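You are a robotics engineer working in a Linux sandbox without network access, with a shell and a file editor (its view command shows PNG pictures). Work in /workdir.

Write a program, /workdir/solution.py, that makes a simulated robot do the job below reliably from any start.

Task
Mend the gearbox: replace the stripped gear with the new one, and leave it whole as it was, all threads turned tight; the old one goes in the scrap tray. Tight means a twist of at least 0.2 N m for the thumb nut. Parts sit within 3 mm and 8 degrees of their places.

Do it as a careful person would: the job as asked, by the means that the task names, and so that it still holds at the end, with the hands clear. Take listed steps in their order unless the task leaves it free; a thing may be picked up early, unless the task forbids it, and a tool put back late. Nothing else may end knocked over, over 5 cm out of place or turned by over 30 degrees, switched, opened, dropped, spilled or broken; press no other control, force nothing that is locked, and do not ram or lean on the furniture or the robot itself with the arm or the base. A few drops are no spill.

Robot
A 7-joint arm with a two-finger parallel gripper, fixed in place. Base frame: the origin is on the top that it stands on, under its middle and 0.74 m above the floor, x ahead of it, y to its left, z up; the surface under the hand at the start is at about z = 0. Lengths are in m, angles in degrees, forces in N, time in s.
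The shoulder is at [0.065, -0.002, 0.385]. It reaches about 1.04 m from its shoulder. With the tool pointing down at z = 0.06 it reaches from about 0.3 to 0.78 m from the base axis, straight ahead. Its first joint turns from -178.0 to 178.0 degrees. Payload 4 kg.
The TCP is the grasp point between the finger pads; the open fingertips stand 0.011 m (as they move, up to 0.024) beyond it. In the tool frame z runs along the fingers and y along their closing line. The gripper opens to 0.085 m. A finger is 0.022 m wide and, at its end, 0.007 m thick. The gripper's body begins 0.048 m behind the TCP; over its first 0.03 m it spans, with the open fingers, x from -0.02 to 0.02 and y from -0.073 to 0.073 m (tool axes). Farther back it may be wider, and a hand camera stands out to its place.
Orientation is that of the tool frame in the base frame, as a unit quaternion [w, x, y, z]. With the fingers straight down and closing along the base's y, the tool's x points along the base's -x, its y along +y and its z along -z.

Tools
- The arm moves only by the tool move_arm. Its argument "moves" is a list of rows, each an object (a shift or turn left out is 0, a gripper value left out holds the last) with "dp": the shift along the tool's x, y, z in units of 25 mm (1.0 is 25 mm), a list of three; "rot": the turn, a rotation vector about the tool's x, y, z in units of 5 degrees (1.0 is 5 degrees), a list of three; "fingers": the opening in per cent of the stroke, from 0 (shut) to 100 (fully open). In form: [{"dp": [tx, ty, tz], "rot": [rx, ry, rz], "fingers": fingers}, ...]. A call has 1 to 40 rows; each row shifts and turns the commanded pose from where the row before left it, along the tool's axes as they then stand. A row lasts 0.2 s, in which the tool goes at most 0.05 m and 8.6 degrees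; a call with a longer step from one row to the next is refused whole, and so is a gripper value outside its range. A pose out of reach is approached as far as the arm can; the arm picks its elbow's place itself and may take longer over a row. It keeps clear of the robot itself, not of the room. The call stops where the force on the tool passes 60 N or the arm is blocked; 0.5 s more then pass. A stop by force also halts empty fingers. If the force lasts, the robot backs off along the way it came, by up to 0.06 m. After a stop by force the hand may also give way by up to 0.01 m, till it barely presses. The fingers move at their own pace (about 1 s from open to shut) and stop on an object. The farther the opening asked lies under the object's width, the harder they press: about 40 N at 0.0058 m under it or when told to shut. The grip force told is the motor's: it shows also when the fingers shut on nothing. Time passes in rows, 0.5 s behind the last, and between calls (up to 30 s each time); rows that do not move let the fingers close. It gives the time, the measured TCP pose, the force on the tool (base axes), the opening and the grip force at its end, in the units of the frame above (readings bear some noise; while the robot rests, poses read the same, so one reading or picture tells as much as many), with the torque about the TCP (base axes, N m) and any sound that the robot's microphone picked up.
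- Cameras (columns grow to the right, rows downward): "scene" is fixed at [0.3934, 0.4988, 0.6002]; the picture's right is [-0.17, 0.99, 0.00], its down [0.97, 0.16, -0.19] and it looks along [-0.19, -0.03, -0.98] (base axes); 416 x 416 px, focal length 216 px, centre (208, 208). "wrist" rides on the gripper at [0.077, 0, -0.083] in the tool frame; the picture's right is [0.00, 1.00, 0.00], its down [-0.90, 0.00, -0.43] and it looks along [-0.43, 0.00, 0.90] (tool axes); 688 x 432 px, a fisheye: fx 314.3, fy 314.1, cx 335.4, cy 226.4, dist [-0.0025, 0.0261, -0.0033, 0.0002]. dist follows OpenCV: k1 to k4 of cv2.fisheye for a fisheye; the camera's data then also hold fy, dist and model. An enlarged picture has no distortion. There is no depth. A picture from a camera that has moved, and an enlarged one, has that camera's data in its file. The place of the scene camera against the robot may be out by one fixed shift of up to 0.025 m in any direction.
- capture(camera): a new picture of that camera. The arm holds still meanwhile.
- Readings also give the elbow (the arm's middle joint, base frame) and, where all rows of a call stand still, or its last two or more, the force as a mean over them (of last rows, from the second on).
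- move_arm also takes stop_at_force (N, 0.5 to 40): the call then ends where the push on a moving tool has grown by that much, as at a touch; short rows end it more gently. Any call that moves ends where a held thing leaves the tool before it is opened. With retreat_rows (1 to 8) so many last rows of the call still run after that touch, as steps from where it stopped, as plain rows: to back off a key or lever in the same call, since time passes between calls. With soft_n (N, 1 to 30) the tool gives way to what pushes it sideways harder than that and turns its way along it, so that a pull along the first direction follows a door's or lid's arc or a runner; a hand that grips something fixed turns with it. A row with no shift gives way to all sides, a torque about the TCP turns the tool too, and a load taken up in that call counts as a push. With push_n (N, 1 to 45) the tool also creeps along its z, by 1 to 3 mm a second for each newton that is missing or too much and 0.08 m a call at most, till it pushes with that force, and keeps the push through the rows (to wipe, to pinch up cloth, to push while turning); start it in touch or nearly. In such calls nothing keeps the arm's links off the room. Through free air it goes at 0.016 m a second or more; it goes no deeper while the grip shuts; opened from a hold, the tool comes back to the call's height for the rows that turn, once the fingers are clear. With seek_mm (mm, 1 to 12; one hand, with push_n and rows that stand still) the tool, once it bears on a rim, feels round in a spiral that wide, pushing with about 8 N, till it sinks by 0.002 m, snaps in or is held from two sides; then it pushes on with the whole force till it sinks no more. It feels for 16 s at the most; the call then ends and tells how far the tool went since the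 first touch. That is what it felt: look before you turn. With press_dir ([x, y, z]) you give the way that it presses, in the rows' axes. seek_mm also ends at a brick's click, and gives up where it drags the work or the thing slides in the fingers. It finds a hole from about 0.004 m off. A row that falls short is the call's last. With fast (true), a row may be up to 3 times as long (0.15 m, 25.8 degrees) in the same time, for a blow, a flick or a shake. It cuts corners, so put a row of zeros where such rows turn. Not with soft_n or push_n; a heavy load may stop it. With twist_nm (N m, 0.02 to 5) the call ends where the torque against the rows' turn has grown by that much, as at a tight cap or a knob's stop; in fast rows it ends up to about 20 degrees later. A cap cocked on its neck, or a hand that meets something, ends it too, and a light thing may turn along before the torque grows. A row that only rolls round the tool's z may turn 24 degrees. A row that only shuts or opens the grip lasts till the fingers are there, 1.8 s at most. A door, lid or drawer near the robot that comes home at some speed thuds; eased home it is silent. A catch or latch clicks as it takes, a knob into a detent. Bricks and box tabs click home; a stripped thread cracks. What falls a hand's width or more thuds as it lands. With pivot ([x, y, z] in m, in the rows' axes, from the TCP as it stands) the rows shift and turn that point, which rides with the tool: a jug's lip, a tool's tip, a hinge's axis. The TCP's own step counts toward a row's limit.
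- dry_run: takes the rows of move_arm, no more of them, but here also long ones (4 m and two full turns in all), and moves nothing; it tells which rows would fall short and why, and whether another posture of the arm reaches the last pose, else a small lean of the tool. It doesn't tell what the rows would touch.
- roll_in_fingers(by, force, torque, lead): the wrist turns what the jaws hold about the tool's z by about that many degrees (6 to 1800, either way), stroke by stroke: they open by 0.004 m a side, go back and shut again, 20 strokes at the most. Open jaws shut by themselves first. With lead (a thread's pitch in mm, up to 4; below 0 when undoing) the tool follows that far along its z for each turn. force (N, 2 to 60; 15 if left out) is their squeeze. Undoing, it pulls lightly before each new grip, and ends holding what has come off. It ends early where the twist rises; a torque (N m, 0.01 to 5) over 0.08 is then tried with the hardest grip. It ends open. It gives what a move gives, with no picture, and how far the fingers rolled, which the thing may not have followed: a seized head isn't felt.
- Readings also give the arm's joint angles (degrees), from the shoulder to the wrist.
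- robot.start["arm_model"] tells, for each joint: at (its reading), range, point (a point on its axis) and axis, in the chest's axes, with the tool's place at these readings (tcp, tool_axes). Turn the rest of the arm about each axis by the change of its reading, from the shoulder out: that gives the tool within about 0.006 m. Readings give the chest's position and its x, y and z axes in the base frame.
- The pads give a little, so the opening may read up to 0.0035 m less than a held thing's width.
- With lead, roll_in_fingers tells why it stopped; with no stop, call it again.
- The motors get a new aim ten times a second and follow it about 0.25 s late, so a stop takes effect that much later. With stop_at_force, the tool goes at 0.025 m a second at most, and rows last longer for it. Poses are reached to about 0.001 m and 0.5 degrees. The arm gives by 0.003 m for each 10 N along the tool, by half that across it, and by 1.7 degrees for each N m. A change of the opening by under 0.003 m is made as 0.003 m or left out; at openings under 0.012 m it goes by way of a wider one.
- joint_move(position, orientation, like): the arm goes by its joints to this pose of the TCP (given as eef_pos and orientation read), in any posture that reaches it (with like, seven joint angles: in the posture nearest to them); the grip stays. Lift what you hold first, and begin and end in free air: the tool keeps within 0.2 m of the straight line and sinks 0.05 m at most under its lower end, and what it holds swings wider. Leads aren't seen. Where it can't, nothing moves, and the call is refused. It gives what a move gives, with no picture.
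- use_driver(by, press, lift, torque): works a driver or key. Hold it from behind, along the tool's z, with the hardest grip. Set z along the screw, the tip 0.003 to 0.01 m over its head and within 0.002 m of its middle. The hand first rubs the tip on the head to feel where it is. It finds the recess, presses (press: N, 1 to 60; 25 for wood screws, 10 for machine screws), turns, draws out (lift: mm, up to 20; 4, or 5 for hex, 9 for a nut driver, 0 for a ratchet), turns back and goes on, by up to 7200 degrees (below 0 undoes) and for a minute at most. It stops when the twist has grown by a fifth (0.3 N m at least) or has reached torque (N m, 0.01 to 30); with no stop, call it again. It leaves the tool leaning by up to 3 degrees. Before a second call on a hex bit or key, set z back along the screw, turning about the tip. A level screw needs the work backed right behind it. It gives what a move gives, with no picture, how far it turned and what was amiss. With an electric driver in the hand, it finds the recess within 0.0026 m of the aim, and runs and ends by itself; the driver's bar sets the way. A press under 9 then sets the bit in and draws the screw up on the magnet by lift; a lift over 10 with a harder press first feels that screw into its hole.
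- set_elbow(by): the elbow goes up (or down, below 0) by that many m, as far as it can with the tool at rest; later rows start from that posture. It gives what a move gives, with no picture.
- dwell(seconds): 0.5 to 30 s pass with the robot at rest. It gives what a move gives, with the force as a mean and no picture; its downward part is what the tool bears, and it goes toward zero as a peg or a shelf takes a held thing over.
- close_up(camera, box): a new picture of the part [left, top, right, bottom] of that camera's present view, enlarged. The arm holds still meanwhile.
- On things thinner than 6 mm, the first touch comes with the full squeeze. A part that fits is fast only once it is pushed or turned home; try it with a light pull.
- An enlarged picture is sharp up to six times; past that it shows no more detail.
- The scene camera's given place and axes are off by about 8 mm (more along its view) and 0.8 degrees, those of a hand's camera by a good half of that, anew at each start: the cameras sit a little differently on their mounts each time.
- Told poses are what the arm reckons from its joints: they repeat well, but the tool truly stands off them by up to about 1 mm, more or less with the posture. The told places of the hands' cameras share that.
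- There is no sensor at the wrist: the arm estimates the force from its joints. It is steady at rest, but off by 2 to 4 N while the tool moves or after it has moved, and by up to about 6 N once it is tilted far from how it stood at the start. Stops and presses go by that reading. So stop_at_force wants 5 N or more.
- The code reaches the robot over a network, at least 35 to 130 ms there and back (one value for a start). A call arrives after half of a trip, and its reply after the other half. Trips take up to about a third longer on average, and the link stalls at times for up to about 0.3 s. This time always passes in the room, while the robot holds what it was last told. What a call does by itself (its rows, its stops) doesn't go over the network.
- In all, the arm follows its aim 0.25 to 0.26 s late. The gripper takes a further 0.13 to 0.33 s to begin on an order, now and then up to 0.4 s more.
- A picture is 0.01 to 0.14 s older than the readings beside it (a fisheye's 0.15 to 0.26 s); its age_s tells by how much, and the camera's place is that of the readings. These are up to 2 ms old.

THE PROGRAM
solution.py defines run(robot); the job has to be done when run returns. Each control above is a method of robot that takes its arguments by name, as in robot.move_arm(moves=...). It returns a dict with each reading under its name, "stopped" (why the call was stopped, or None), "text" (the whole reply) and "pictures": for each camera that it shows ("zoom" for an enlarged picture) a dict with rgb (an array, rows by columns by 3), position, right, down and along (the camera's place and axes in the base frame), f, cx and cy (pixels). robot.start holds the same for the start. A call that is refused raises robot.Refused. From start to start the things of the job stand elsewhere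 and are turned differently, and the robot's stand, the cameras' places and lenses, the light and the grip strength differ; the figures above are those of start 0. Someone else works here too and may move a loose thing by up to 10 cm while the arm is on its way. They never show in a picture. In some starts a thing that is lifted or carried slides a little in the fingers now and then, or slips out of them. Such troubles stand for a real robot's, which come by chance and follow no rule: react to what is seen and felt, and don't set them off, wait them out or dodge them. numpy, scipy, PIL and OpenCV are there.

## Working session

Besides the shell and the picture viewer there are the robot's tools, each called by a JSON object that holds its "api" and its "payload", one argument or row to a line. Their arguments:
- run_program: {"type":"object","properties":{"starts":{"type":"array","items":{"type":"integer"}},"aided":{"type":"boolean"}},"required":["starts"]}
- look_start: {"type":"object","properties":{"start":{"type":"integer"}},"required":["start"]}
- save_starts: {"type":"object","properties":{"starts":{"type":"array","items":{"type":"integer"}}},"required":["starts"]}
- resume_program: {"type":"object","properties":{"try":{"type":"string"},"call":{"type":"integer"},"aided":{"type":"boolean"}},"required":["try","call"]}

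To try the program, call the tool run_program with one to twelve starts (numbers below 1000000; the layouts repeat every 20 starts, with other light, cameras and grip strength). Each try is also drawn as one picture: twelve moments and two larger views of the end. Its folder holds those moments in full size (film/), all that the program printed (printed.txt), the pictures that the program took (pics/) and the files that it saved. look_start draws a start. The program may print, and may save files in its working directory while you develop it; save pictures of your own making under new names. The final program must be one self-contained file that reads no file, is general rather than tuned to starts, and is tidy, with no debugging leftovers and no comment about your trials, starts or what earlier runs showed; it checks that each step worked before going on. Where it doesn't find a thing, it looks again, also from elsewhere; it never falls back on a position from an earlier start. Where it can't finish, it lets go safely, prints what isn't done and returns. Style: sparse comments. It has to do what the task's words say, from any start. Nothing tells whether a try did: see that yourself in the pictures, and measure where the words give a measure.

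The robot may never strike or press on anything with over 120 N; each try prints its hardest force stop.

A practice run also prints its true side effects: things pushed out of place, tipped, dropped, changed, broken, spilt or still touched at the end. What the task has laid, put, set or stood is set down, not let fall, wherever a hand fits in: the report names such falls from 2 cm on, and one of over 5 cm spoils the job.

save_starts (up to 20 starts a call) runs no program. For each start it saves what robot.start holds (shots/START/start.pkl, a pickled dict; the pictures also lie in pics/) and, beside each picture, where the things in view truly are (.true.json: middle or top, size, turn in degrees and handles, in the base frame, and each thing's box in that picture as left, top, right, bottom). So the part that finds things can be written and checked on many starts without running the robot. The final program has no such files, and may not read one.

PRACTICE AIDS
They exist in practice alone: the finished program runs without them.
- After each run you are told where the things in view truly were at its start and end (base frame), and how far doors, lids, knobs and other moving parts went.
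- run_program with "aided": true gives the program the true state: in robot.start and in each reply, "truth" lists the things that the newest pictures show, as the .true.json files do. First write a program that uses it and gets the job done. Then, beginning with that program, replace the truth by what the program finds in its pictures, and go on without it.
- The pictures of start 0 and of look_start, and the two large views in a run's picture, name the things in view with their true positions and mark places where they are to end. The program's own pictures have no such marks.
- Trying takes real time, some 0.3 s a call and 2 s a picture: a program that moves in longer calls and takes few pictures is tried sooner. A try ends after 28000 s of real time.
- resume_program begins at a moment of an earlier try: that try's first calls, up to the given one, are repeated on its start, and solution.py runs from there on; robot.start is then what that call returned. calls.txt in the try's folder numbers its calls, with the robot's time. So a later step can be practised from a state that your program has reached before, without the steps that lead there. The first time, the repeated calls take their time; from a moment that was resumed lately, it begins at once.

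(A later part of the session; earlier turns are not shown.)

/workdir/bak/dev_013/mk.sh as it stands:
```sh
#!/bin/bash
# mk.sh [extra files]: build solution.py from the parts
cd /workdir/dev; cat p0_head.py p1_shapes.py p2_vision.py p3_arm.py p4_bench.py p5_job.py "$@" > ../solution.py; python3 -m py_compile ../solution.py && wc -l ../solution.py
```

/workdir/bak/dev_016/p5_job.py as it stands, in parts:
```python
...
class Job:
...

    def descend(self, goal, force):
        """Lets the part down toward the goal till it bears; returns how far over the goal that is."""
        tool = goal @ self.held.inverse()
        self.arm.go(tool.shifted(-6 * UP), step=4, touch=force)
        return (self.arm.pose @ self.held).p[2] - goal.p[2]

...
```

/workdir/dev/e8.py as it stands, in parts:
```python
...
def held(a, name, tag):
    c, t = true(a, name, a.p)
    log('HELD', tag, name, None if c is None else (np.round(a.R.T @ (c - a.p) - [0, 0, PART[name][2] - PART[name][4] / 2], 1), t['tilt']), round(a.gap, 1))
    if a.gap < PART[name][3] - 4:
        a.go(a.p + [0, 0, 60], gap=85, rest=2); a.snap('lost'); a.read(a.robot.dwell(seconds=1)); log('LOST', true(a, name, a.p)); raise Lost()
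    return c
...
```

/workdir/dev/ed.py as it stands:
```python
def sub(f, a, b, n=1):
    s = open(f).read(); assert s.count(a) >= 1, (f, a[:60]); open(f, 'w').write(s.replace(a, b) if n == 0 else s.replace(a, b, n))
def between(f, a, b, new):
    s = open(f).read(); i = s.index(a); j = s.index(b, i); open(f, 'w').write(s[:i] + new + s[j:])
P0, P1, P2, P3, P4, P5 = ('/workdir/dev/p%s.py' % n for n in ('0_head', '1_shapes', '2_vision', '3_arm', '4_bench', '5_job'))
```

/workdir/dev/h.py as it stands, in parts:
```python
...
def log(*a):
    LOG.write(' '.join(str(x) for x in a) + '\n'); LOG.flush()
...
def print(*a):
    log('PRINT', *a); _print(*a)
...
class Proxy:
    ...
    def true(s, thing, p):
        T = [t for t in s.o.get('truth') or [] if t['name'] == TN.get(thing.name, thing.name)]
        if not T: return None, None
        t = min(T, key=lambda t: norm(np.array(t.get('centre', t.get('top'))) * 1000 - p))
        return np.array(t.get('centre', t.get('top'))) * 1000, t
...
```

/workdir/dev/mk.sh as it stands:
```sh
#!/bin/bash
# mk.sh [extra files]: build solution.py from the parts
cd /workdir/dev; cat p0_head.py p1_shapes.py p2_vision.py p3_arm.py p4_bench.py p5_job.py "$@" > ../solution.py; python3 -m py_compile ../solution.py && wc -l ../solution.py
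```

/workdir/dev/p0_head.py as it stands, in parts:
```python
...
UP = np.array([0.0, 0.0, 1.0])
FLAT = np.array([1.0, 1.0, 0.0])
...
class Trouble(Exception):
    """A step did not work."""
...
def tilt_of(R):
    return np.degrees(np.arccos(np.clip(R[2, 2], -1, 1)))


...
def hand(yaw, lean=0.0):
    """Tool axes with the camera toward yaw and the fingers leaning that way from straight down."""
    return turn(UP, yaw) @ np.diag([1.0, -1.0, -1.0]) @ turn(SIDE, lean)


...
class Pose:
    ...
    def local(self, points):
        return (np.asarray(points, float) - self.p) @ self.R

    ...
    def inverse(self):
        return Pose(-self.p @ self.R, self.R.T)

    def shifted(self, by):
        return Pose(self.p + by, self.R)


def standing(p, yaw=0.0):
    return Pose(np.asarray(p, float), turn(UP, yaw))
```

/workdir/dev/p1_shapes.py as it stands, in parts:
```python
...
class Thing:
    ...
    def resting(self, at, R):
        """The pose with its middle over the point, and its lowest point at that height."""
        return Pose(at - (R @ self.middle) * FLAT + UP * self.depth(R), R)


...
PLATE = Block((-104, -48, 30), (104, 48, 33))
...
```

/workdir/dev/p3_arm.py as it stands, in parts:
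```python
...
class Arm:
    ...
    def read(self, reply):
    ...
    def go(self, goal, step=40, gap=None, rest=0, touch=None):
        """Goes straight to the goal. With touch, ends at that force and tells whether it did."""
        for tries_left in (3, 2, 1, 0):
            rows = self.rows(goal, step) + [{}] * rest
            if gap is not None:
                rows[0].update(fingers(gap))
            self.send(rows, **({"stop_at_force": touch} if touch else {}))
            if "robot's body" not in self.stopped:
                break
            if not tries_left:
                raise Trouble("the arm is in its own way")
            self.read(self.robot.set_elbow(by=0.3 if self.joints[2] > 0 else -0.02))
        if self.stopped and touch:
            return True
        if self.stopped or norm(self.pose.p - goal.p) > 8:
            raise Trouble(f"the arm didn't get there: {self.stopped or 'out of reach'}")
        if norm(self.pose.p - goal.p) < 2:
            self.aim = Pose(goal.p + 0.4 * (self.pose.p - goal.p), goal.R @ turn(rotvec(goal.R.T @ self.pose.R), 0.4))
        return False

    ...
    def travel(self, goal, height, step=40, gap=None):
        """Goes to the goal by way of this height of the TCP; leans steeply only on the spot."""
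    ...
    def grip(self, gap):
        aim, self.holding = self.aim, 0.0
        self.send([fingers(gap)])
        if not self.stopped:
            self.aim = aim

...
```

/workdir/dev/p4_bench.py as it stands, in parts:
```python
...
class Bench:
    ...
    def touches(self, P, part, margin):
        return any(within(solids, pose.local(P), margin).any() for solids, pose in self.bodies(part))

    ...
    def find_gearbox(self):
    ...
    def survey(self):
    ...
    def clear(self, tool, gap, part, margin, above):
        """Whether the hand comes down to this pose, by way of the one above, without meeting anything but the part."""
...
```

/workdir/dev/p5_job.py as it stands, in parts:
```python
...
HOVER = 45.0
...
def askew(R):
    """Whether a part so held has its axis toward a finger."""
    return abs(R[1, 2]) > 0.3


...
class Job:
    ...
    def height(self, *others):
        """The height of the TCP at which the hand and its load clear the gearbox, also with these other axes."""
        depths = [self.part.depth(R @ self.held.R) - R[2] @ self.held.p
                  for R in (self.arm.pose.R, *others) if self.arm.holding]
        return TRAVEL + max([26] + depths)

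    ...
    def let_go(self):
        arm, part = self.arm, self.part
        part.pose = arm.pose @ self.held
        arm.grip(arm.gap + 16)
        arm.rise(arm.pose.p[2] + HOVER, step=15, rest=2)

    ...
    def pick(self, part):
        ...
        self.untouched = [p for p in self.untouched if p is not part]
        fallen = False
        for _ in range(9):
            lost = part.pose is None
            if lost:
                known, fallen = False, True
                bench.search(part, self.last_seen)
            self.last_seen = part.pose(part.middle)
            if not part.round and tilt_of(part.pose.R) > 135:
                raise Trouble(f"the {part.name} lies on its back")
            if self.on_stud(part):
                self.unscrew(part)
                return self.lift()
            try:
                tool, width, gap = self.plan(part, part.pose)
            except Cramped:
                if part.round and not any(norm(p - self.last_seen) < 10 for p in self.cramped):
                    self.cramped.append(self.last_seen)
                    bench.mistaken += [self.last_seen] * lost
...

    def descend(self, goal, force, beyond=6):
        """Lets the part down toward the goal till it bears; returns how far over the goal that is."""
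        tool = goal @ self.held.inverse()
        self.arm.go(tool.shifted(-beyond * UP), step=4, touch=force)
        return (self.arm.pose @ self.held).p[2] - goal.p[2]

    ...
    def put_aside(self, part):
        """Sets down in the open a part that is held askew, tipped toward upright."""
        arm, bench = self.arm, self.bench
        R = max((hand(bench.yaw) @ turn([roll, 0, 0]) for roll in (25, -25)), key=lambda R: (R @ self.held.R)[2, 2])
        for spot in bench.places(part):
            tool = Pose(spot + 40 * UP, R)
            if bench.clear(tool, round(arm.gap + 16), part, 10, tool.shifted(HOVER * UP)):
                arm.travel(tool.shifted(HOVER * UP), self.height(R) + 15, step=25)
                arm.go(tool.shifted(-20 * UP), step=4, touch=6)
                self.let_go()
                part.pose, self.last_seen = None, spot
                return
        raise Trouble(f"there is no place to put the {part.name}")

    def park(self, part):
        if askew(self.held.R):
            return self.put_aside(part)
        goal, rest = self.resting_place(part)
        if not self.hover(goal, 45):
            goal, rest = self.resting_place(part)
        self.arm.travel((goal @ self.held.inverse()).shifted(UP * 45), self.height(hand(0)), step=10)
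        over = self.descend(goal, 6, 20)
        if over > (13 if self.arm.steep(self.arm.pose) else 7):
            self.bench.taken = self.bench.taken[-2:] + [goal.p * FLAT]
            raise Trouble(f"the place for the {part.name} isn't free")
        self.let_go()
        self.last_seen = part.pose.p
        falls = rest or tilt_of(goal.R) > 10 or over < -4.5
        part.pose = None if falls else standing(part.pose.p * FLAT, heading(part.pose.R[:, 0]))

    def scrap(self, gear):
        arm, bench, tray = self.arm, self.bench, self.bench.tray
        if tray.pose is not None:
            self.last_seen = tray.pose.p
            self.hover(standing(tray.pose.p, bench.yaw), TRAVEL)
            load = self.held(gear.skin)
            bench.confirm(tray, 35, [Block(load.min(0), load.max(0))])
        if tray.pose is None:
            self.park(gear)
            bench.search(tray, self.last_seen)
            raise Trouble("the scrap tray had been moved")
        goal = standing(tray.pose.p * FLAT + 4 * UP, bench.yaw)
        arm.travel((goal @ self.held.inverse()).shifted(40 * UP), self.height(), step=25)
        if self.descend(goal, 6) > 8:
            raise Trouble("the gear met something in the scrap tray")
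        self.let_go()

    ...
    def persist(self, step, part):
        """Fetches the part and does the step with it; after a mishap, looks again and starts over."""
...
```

```bash
cd /workdir; mkdir -p bak/dev_028; cp dev/p*.py bak/dev_028/; cat > /tmp/e.py <<'E'
exec(open('/workdir/dev/ed.py').read())
sub(P5,"def descend(self, goal, force, beyond=6):","def descend(self, goal, force):")
sub(P5,"tool.shifted(-beyond * UP)","tool.shifted(-20 * UP)")
sub(P5,"self.descend(goal, 6, 20)","self.descend(goal, 6)")
sub(P3,'''f"the arm didn't get there: {self.stopped or 'out of reach'}"''','''f"the arm didn't get there: {self.stopped or 'it fell short'}"''')
sub(P5,'''            if not part.round and tilt_of(part.pose.R) > 135:
                raise Trouble(f"the {part.name} lies on its back")
''','')
sub(P5,'''    def park(self, part):
        if askew(self.held.R):
            return self.put_aside(part)
''','''    def roll_over(self, bridge):
        """Rights the upturned bridge: stands one rib on the edge of the gearbox's plate and lets it roll off."""
        arm, bench = self.arm, self.bench
        for x, side in product((-40, -65, 70), (-1, 1)):
            spot = bench.box([x, side * (PLATE.hi[1] + 9), PLATE.hi[2]])
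            goal = bridge.resting(spot, hand(bench.yaw) @ self.held.R)
            tool = goal @ self.held.inverse()
            landing = goal(bridge.body) * FLAT + 20 * side * bench.box.R[:, 1] + 5 * UP
            if (bench.clear(tool, round(arm.gap + 16), bridge, 0, tool.shifted(HOVER * UP))
                    and not bench.touches(landing, bridge, 3)):
                arm.travel(tool.shifted(HOVER * UP), self.height(), step=25)
                self.descend(goal, 6)
                self.let_go()
                bridge.pose, self.last_seen = None, spot
                return
        raise Trouble("there is no place to turn the bridge over")

    def park(self, part):
        if askew(self.held.R):
            return self.put_aside(part)
        if not part.round and tilt_of(-self.held.R) > 135:
            return self.roll_over(part)
''')
E
python3 /tmp/e.py; cat > dev/x10.py <<'E'


# fixture: the bridge is let fall till it lies on its back
import os
START = int(os.getcwd().split('start')[-1]); RNG = np.random.default_rng(START)
def _flip(self):
    bench, arm = self.bench, self.arm; part = bench.bridge
    bench.find_gearbox(); bench.survey(); self.todo = []
    for nut in bench.nuts: self.persist(self.park, nut)
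    def report(tag):
        PX.dwell(seconds=1); PX.capture(camera='wrist'); c, t = PX.true(part, arm.pose.p)
        log('INJECT', tag, '->', *(('unseen',) if c is None else (bench.box.local(c).round(), 'tilt', t.get('tilt'))))
    def drop(part):
        d = RNG.uniform(18, 50)
        tool = standing(bench.box([0, -d, 0]), bench.yaw) @ self.held.inverse(); tool = tool.shifted(UP * (self.height() - tool.p[2]))
        arm.travel(tool, self.height()); arm.grip(arm.gap + 12); self.last_seen = arm.pose.p; part.pose = None
        report('drop %.0f' % d)
    roll = self.roll_over
    def r(p): roll(p); report('roll')
    self.roll_over = r
    try:
        for k in range(7): self.persist(drop, part)
        self.persist(self.park, part)
    except Trouble as t: print('FAIL', t)
if 3000 <= START < 4000: Job.work = _flip
E
dev/mk.sh h.py x10.py
```

```text
1639 ../solution.py
```

{"api": "run_program", "payload": {
  "starts": [3000,3001,3003,3007,3012,3013],
  "aided": true
}}

```text
start 3000: the program ran to its end; ended at 818 s after 418 calls; force stops 0; side effects: fg scrap was pushed out of place; picture: runs/029_start3000/film.png
truly, at the start (base frame, m): new gear middle [0.114, 0.255, 0.025], turned 3.0 degrees; black gear middle [0.301, 0.335, 0.064], turned -135.0 degrees; blue gear middle [0.273, 0.307, 0.061], turned -132.0 degrees; encoder disc middle [0.273, 0.307, 0.077], turned -135.0 degrees; bearing bridge middle [0.301, 0.335, 0.093], turned -135.0 degrees; thumb nut middle [0.362, 0.396, 0.097], turned -135.0 degrees; thumb nut middle [0.24, 0.274, 0.097], turned -135.0 degrees; stripped gear middle [0.33, 0.363, 0.059], turned -135.0 degrees; scrap top [0.528, 0.491, 0.004], turned -135.0 degrees; leaflet middle [0.552, 0.123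, 0.133], turned -137.0 degrees; scrap tray middle [0.528, 0.491, 0.014], turned -135.0 degrees
truly, at the end (base frame, m): new gear middle [0.114, 0.255, 0.025], turned 3.0 degrees; black gear middle [0.302, 0.335, 0.064], turned -133.0 degrees; blue gear middle [0.273, 0.307, 0.061], turned -132.0 degrees; encoder disc middle [0.273, 0.307, 0.077], turned -130.0 degrees; bearing bridge middle [0.258, 0.378, 0.008], turned -137.0 degrees; thumb nut middle [0.388, 0.476, 0.009], turned -125.0 degrees; thumb nut middle [0.179, 0.384, 0.009], turned -127.0 degrees; stripped gear middle [0.33, 0.363, 0.059], turned -134.0 degrees; scrap top [0.467, 0.556, 0.004], turned -135.0 degrees; leaflet middle [0.552, 0.123, 0.133], turned -137.0 degrees
bridge: the bridge is not to be seen
bridge: the arm didn't get there: it fell short
bridge: the bridge is not to be seen
bridge: there is no way to grip the bridge
bridge: there is no way to grip the bridge
bridge: there is no way to grip the bridge
bridge: there is no way to grip the bridge
FAIL the bridge can't be managed
The gearbox is mended.

start 3001: the program ran to its end; ended at 1165 s after 583 calls; force stops 0; side effects: fg scrap was pushed out of place; picture: runs/029_start3001/film.png
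truly, at the start (base frame, m): new gear middle [0.352, -0.15, 0.025], turned 95.0 degrees; black gear middle [0.45, -0.076, 0.064], turned -180.0 degrees; blue gear middle [0.41, -0.076, 0.061], turned -177.0 degrees; encoder disc middle [0.41, -0.076, 0.077], turned 180.0 degrees; bearing bridge middle [0.45, -0.076, 0.093], turned 180.0 degrees; thumb nut middle [0.536, -0.076, 0.097], turned 180.0 degrees; thumb nut middle [0.364, -0.076, 0.097], turned 180.0 degrees; stripped gear middle [0.49, -0.076, 0.059], turned 180.0 degrees; scrap top [0.72, -0.126, 0.004], turned 180.0 degrees
truly, at the end (base frame, m): new gear middle [0.352, -0.15, 0.025], turned 95.0 degrees; black gear middle [0.45, -0.076, 0.064], turned -180.0 degrees; blue gear middle [0.41, -0.076, 0.061], turned -176.0 degrees; encoder disc middle [0.41, -0.076, 0.077], turned 171.0 degrees; bearing bridge middle [0.445, 0.074, 0.014], turned -168.0 degrees; thumb nut middle [0.609, -0.035, 0.009], turned -156.0 degrees; thumb nut middle [0.447, 0.086, 0.01], turned 9.0 degrees; stripped gear middle [0.49, -0.076, 0.059], turned 180.0 degrees; scrap top [0.723, -0.055, 0.004], turned 179.0 degrees; scrap tray middle [0.723, -0.055, 0.014], turned 179.0 degrees; leaflet middle [0.553, -0.307, 0.133], turned -180.0 degrees
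thumb nut: it slipped out of the fingers
bridge: it slipped out of the fingers
bridge: it slipped out of the fingers
bridge: the fingers missed the bridge
bridge: the fingers met something at the bridge
bridge: the fingers missed the bridge
bridge: the fingers missed the bridge
bridge: the fingers missed the bridge
FAIL the bridge can't be managed
The gearbox is mended.

start 3003: the program ran to its end; ended at 562 s after 254 calls; force stops 0; side effects: none; picture: runs/029_start3003/film.png
truly, at the start (base frame, m): new gear middle [0.292, -0.745, 0.025], turned -80.0 degrees; black gear middle [0.126, -0.5, 0.064], turned -90.0 degrees; blue gear middle [0.126, -0.54, 0.061], turned -87.0 degrees; encoder disc middle [0.126, -0.54, 0.077], turned -90.0 degrees; bearing bridge middle [0.126, -0.5, 0.093], turned -90.0 degrees; thumb nut middle [0.126, -0.414, 0.097], turned -90.0 degrees; thumb nut middle [0.126, -0.586, 0.097], turned -90.0 degrees; stripped gear middle [0.126, -0.46, 0.059], turned -90.0 degrees; scrap top [0.176, -0.23, 0.004], turned -90.0 degrees
truly, at the end (base frame, m): new gear middle [0.292, -0.745, 0.025], turned -80.0 degrees; black gear middle [0.126, -0.5, 0.064], turned -90.0 degrees; blue gear middle [0.126, -0.54, 0.061], turned -87.0 degrees; encoder disc middle [0.126, -0.54, 0.077], turned -90.0 degrees; bearing bridge middle [0.063, -0.503, 0.008], turned -98.0 degrees; thumb nut middle [0.019, -0.396, 0.009], turned -77.0 degrees; thumb nut middle [0.085, -0.658, 0.009], turned 134.0 degrees; stripped gear middle [0.126, -0.46, 0.059], turned -87.0 degrees; scrap top [0.176, -0.23, 0.004], turned -90.0 degrees; leaflet middle [0.403, -0.416, 0.133], turned -82.0 degrees
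bridge: there is no way to grip the bridge
bridge: there is no way to grip the bridge
bridge: there is no way to grip the bridge
bridge: there is no way to grip the bridge
FAIL the bridge can't be managed
The gearbox is mended.

start 3007: the program ran to its end; ended at 675 s after 311 calls; force stops 0; side effects: none; picture: runs/029_start3007/film.png
truly, at the start (base frame, m): new gear middle [0.048, -0.632, 0.025], turned 72.0 degrees; black gear middle [0.126, -0.5, 0.064], turned -90.0 degrees; blue gear middle [0.126, -0.54, 0.061], turned -87.0 degrees; encoder disc middle [0.126, -0.54, 0.077], turned -90.0 degrees; bearing bridge middle [0.126, -0.5, 0.093], turned -90.0 degrees; thumb nut middle [0.126, -0.414, 0.097], turned -90.0 degrees; thumb nut middle [0.126, -0.586, 0.097], turned -90.0 degrees; stripped gear middle [0.126, -0.46, 0.059], turned -90.0 degrees; scrap top [0.223, -0.494, 0.004], turned -94.0 degrees
truly, at the end (base frame, m): new gear middle [0.048, -0.632, 0.025], turned 72.0 degrees; black gear middle [0.127, -0.5, 0.064], turned -89.0 degrees; blue gear middle [0.127, -0.54, 0.061], turned -86.0 degrees; encoder disc middle [0.127, -0.54, 0.077], turned -89.0 degrees; bearing bridge middle [0.072, -0.499, 0.008], turned -91.0 degrees; thumb nut middle [-0.009, -0.398, 0.009], turned -86.0 degrees; thumb nut middle [0.106, -0.669, 0.009], turned -82.0 degrees; stripped gear middle [0.126, -0.46, 0.059], turned -90.0 degrees; scrap top [0.223, -0.494, 0.004], turned -94.0 degrees; leaflet middle [0.437, -0.471, 0.133], turned -85.0 degrees; scrap tray middle [0.223, -0.494, 0.014], turned -94.0 degrees
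bridge: there is no way to grip the bridge
bridge: there is no way to grip the bridge
bridge: there is no way to grip the bridge
bridge: there is no way to grip the bridge
FAIL the bridge can't be managed
The gearbox is mended.

start 3012: the program ran to its end; ended at 339 s after 149 calls; force stops 0; side effects: none; picture: runs/029_start3012/film.png
truly, at the start (base frame, m): new gear middle [0.049, -0.804, 0.025], turned -124.0 degrees; black gear middle [0.026, -0.5, 0.064], turned -90.0 degrees; blue gear middle [0.026, -0.54, 0.061], turned -87.0 degrees; encoder disc middle [0.026, -0.54, 0.077], turned -90.0 degrees; bearing bridge middle [0.026, -0.5, 0.093], turned -90.0 degrees; thumb nut middle [0.026, -0.414, 0.097], turned -90.0 degrees; thumb nut middle [0.026, -0.586, 0.097], turned -90.0 degrees; stripped gear middle [0.026, -0.46, 0.059], turned -90.0 degrees; scrap top [0.076, -0.23, 0.004], turned -90.0 degrees
truly, at the end (base frame, m): new gear middle [0.049, -0.804, 0.025], turned -124.0 degrees; black gear middle [0.027, -0.5, 0.064], turned -90.0 degrees; blue gear middle [0.027, -0.54, 0.061], turned -86.0 degrees; encoder disc middle [0.026, -0.54, 0.077], turned -88.0 degrees; bearing bridge middle [-0.033, -0.5, 0.008], turned -88.0 degrees; thumb nut middle [-0.075, -0.382, 0.009], turned -137.0 degrees; thumb nut middle [-0.013, -0.661, 0.009], turned -74.0 degrees; stripped gear middle [0.026, -0.46, 0.059], turned -89.0 degrees; scrap top [0.076, -0.23, 0.004], turned -90.0 degrees; leaflet middle [0.278, -0.394, 0.133], turned -81.0 degrees
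bridge: there is no way to grip the bridge
bridge: there is no way to grip the bridge
bridge: there is no way to grip the bridge
bridge: there is no way to grip the bridge
FAIL the bridge can't be managed
The gearbox is mended.

start 3013: the program ran to its end; ended at 470 s after 219 calls; force stops 0; side effects: none; picture: runs/029_start3013/film.png
truly, at the start (base frame, m): new gear middle [0.31, 0.394, 0.025], turned -154.0 degrees; black gear middle [0.372, 0.264, 0.064], turned -135.0 degrees; blue gear middle [0.344, 0.236, 0.061], turned -132.0 degrees; encoder disc middle [0.344, 0.236, 0.077], turned -135.0 degrees; bearing bridge middle [0.372, 0.264, 0.093], turned -135.0 degrees; thumb nut middle [0.433, 0.325, 0.097], turned -135.0 degrees; thumb nut middle [0.311, 0.204, 0.097], turned -135.0 degrees; stripped gear middle [0.4, 0.293, 0.059], turned -135.0 degrees; scrap top [0.598, 0.42, 0.004], turned -135.0 degrees; leaflet middle [0.561, 0.078, 0.133], turned -128.0 degrees
truly, at the end (base frame, m): new gear middle [0.31, 0.4, 0.025], turned -154.0 degrees; black gear middle [0.372, 0.264, 0.064], turned -135.0 degrees; blue gear middle [0.344, 0.236, 0.061], turned -131.0 degrees; encoder disc middle [0.344, 0.236, 0.077], turned -133.0 degrees; bearing bridge middle [0.326, 0.324, 0.008], turned -118.0 degrees; thumb nut middle [0.455, 0.407, 0.009], turned 115.0 degrees; thumb nut middle [0.288, 0.326, 0.009], turned 144.0 degrees; stripped gear middle [0.4, 0.293, 0.059], turned -135.0 degrees; scrap top [0.598, 0.42, 0.004], turned -135.0 degrees; leaflet middle [0.561, 0.078, 0.133], turned -128.0 degrees; scrap tray middle [0.598, 0.42, 0.014], turned -135.0 degrees
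thumb nut: the thumb nut doesn't come off
bridge: there is no way to grip the bridge
bridge: there is no way to grip the bridge
bridge: there is no way to grip the bridge
bridge: there is no way to grip the bridge
FAIL the bridge can't be managed
The gearbox is mended.
```

```bash
cd /workdir && ls dev && cat dev/mk.sh && grep INJECT runs/029_*/log.txt | cut -c1-200
```

```text
base.py
e1.py
e2.py
e3.py
e4.py
e5.py
e6.py
e7.py
e8.py
ed.py
fix.pkl
h.py
l.sh
m.py
mk.sh
off.py
p0_head.py
p1_shapes.py
p2_vision.py
p3_arm.py
p4_bench.py
p5_job.py
s.sh
slips.py
t1.py
t10.py
t11.py
t12.py
t13.py
t14.py
t15.py
t16.py
t17.py
t18.py
t19.py
t2.py
t20.py
t21.py
t22.py
t23.py
t24.py
t25.py
t26.py
t27.py
t28.py
t29.py
t3.py
t30.py
t31.py
t32.py
t33.py
t34.py
t35.py
t4.py
t5.py
t6.py
t7.py
t8.py
t9.py
tl.py
w.sh
x1.py
x10.py
x2.py
x3.py
x4.py
x5.py
x6.py
x7.py
x8.py
x9.py
#!/bin/bash
# mk.sh [extra files]: build solution.py from the parts
cd /workdir/dev; cat p0_head.py p1_shapes.py p2_vision.py p3_arm.py p4_bench.py p5_job.py "$@" > ../solution.py; python3 -m py_compile ../solution.py && wc -l ../solution.py
runs/029_start3000/log.txt:INJECT drop 32 -> [ -4. -97.   8.] tilt 0
runs/029_start3000/log.txt:INJECT drop 28 -> [  3. -90.   8.] tilt 0
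runs/029_start3000/log.txt:INJECT drop 31 -> [ -3. -68.   8.] tilt 180
runs/029_start3000/log.txt:INJECT roll -> [-42. -72.   8.] tilt 0
runs/029_start3000/log.txt:INJECT drop 24 -> [  -5. -117.   15.] tilt 138
runs/029_start3000/log.txt:INJECT drop 27 -> [  1. -86.   8.] tilt 0
runs/029_start3000/log.txt:INJECT drop 24 -> [  1. -61.   8.] tilt 0
runs/029_start3001/log.txt:INJECT drop 47 -> [  3. -67.  14.] tilt 90
runs/029_start3001/log.txt:INJECT drop 45 -> [ -2. -46.  41.] tilt 0
runs/029_start3001/log.txt:INJECT roll -> [-40. -88.   8.] tilt 0
runs/029_start3001/log.txt:INJECT drop 43 -> [ -7. -73.  14.] tilt 90
runs/029_start3001/log.txt:INJECT drop 41 -> [ -2. -77.  14.] tilt 90
runs/029_start3003/log.txt:INJECT drop 20 -> [ -34. -133.   18.] tilt 6
runs/029_start3003/log.txt:INJECT drop 46 -> [ -1. -70.   8.] tilt 0
runs/029_start3003/log.txt:INJECT drop 36 -> [ -8. -98.   8.] tilt 0
runs/029_start3003/log.txt:INJECT drop 40 -> [  2. -73.   8.] tilt 0
runs/029_start3003/log.txt:INJECT drop 23 -> [  4. -64.   8.] tilt 180
runs/029_start3007/log.txt:INJECT drop 32 -> [  -7. -112.    8.] tilt 0
runs/029_start3007/log.txt:INJECT drop 48 -> [ -3. -86.  10.] tilt 178
runs/029_start3007/log.txt:INJECT roll -> [-39. -79.   8.] tilt 0
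runs/029_start3007/log.txt:INJECT drop 48 -> [  1. -84.   8.] tilt 180
runs/029_start3007/log.txt:INJECT roll -> [-39. -72.   8.] tilt 0
runs/029_start3007/log.txt:INJECT drop 39 -> [ -1. -40.  48.] tilt 41
runs/029_start3012/log.txt:INJECT drop 24 -> [ -1. -59.   8.] tilt 0
runs/029_start3013/log.txt:INJECT drop 20 -> [   0. -160.   13.] tilt 5
runs/029_start3013/log.txt:INJECT drop 30 -> [-10. -74.   8.] tilt 180
```

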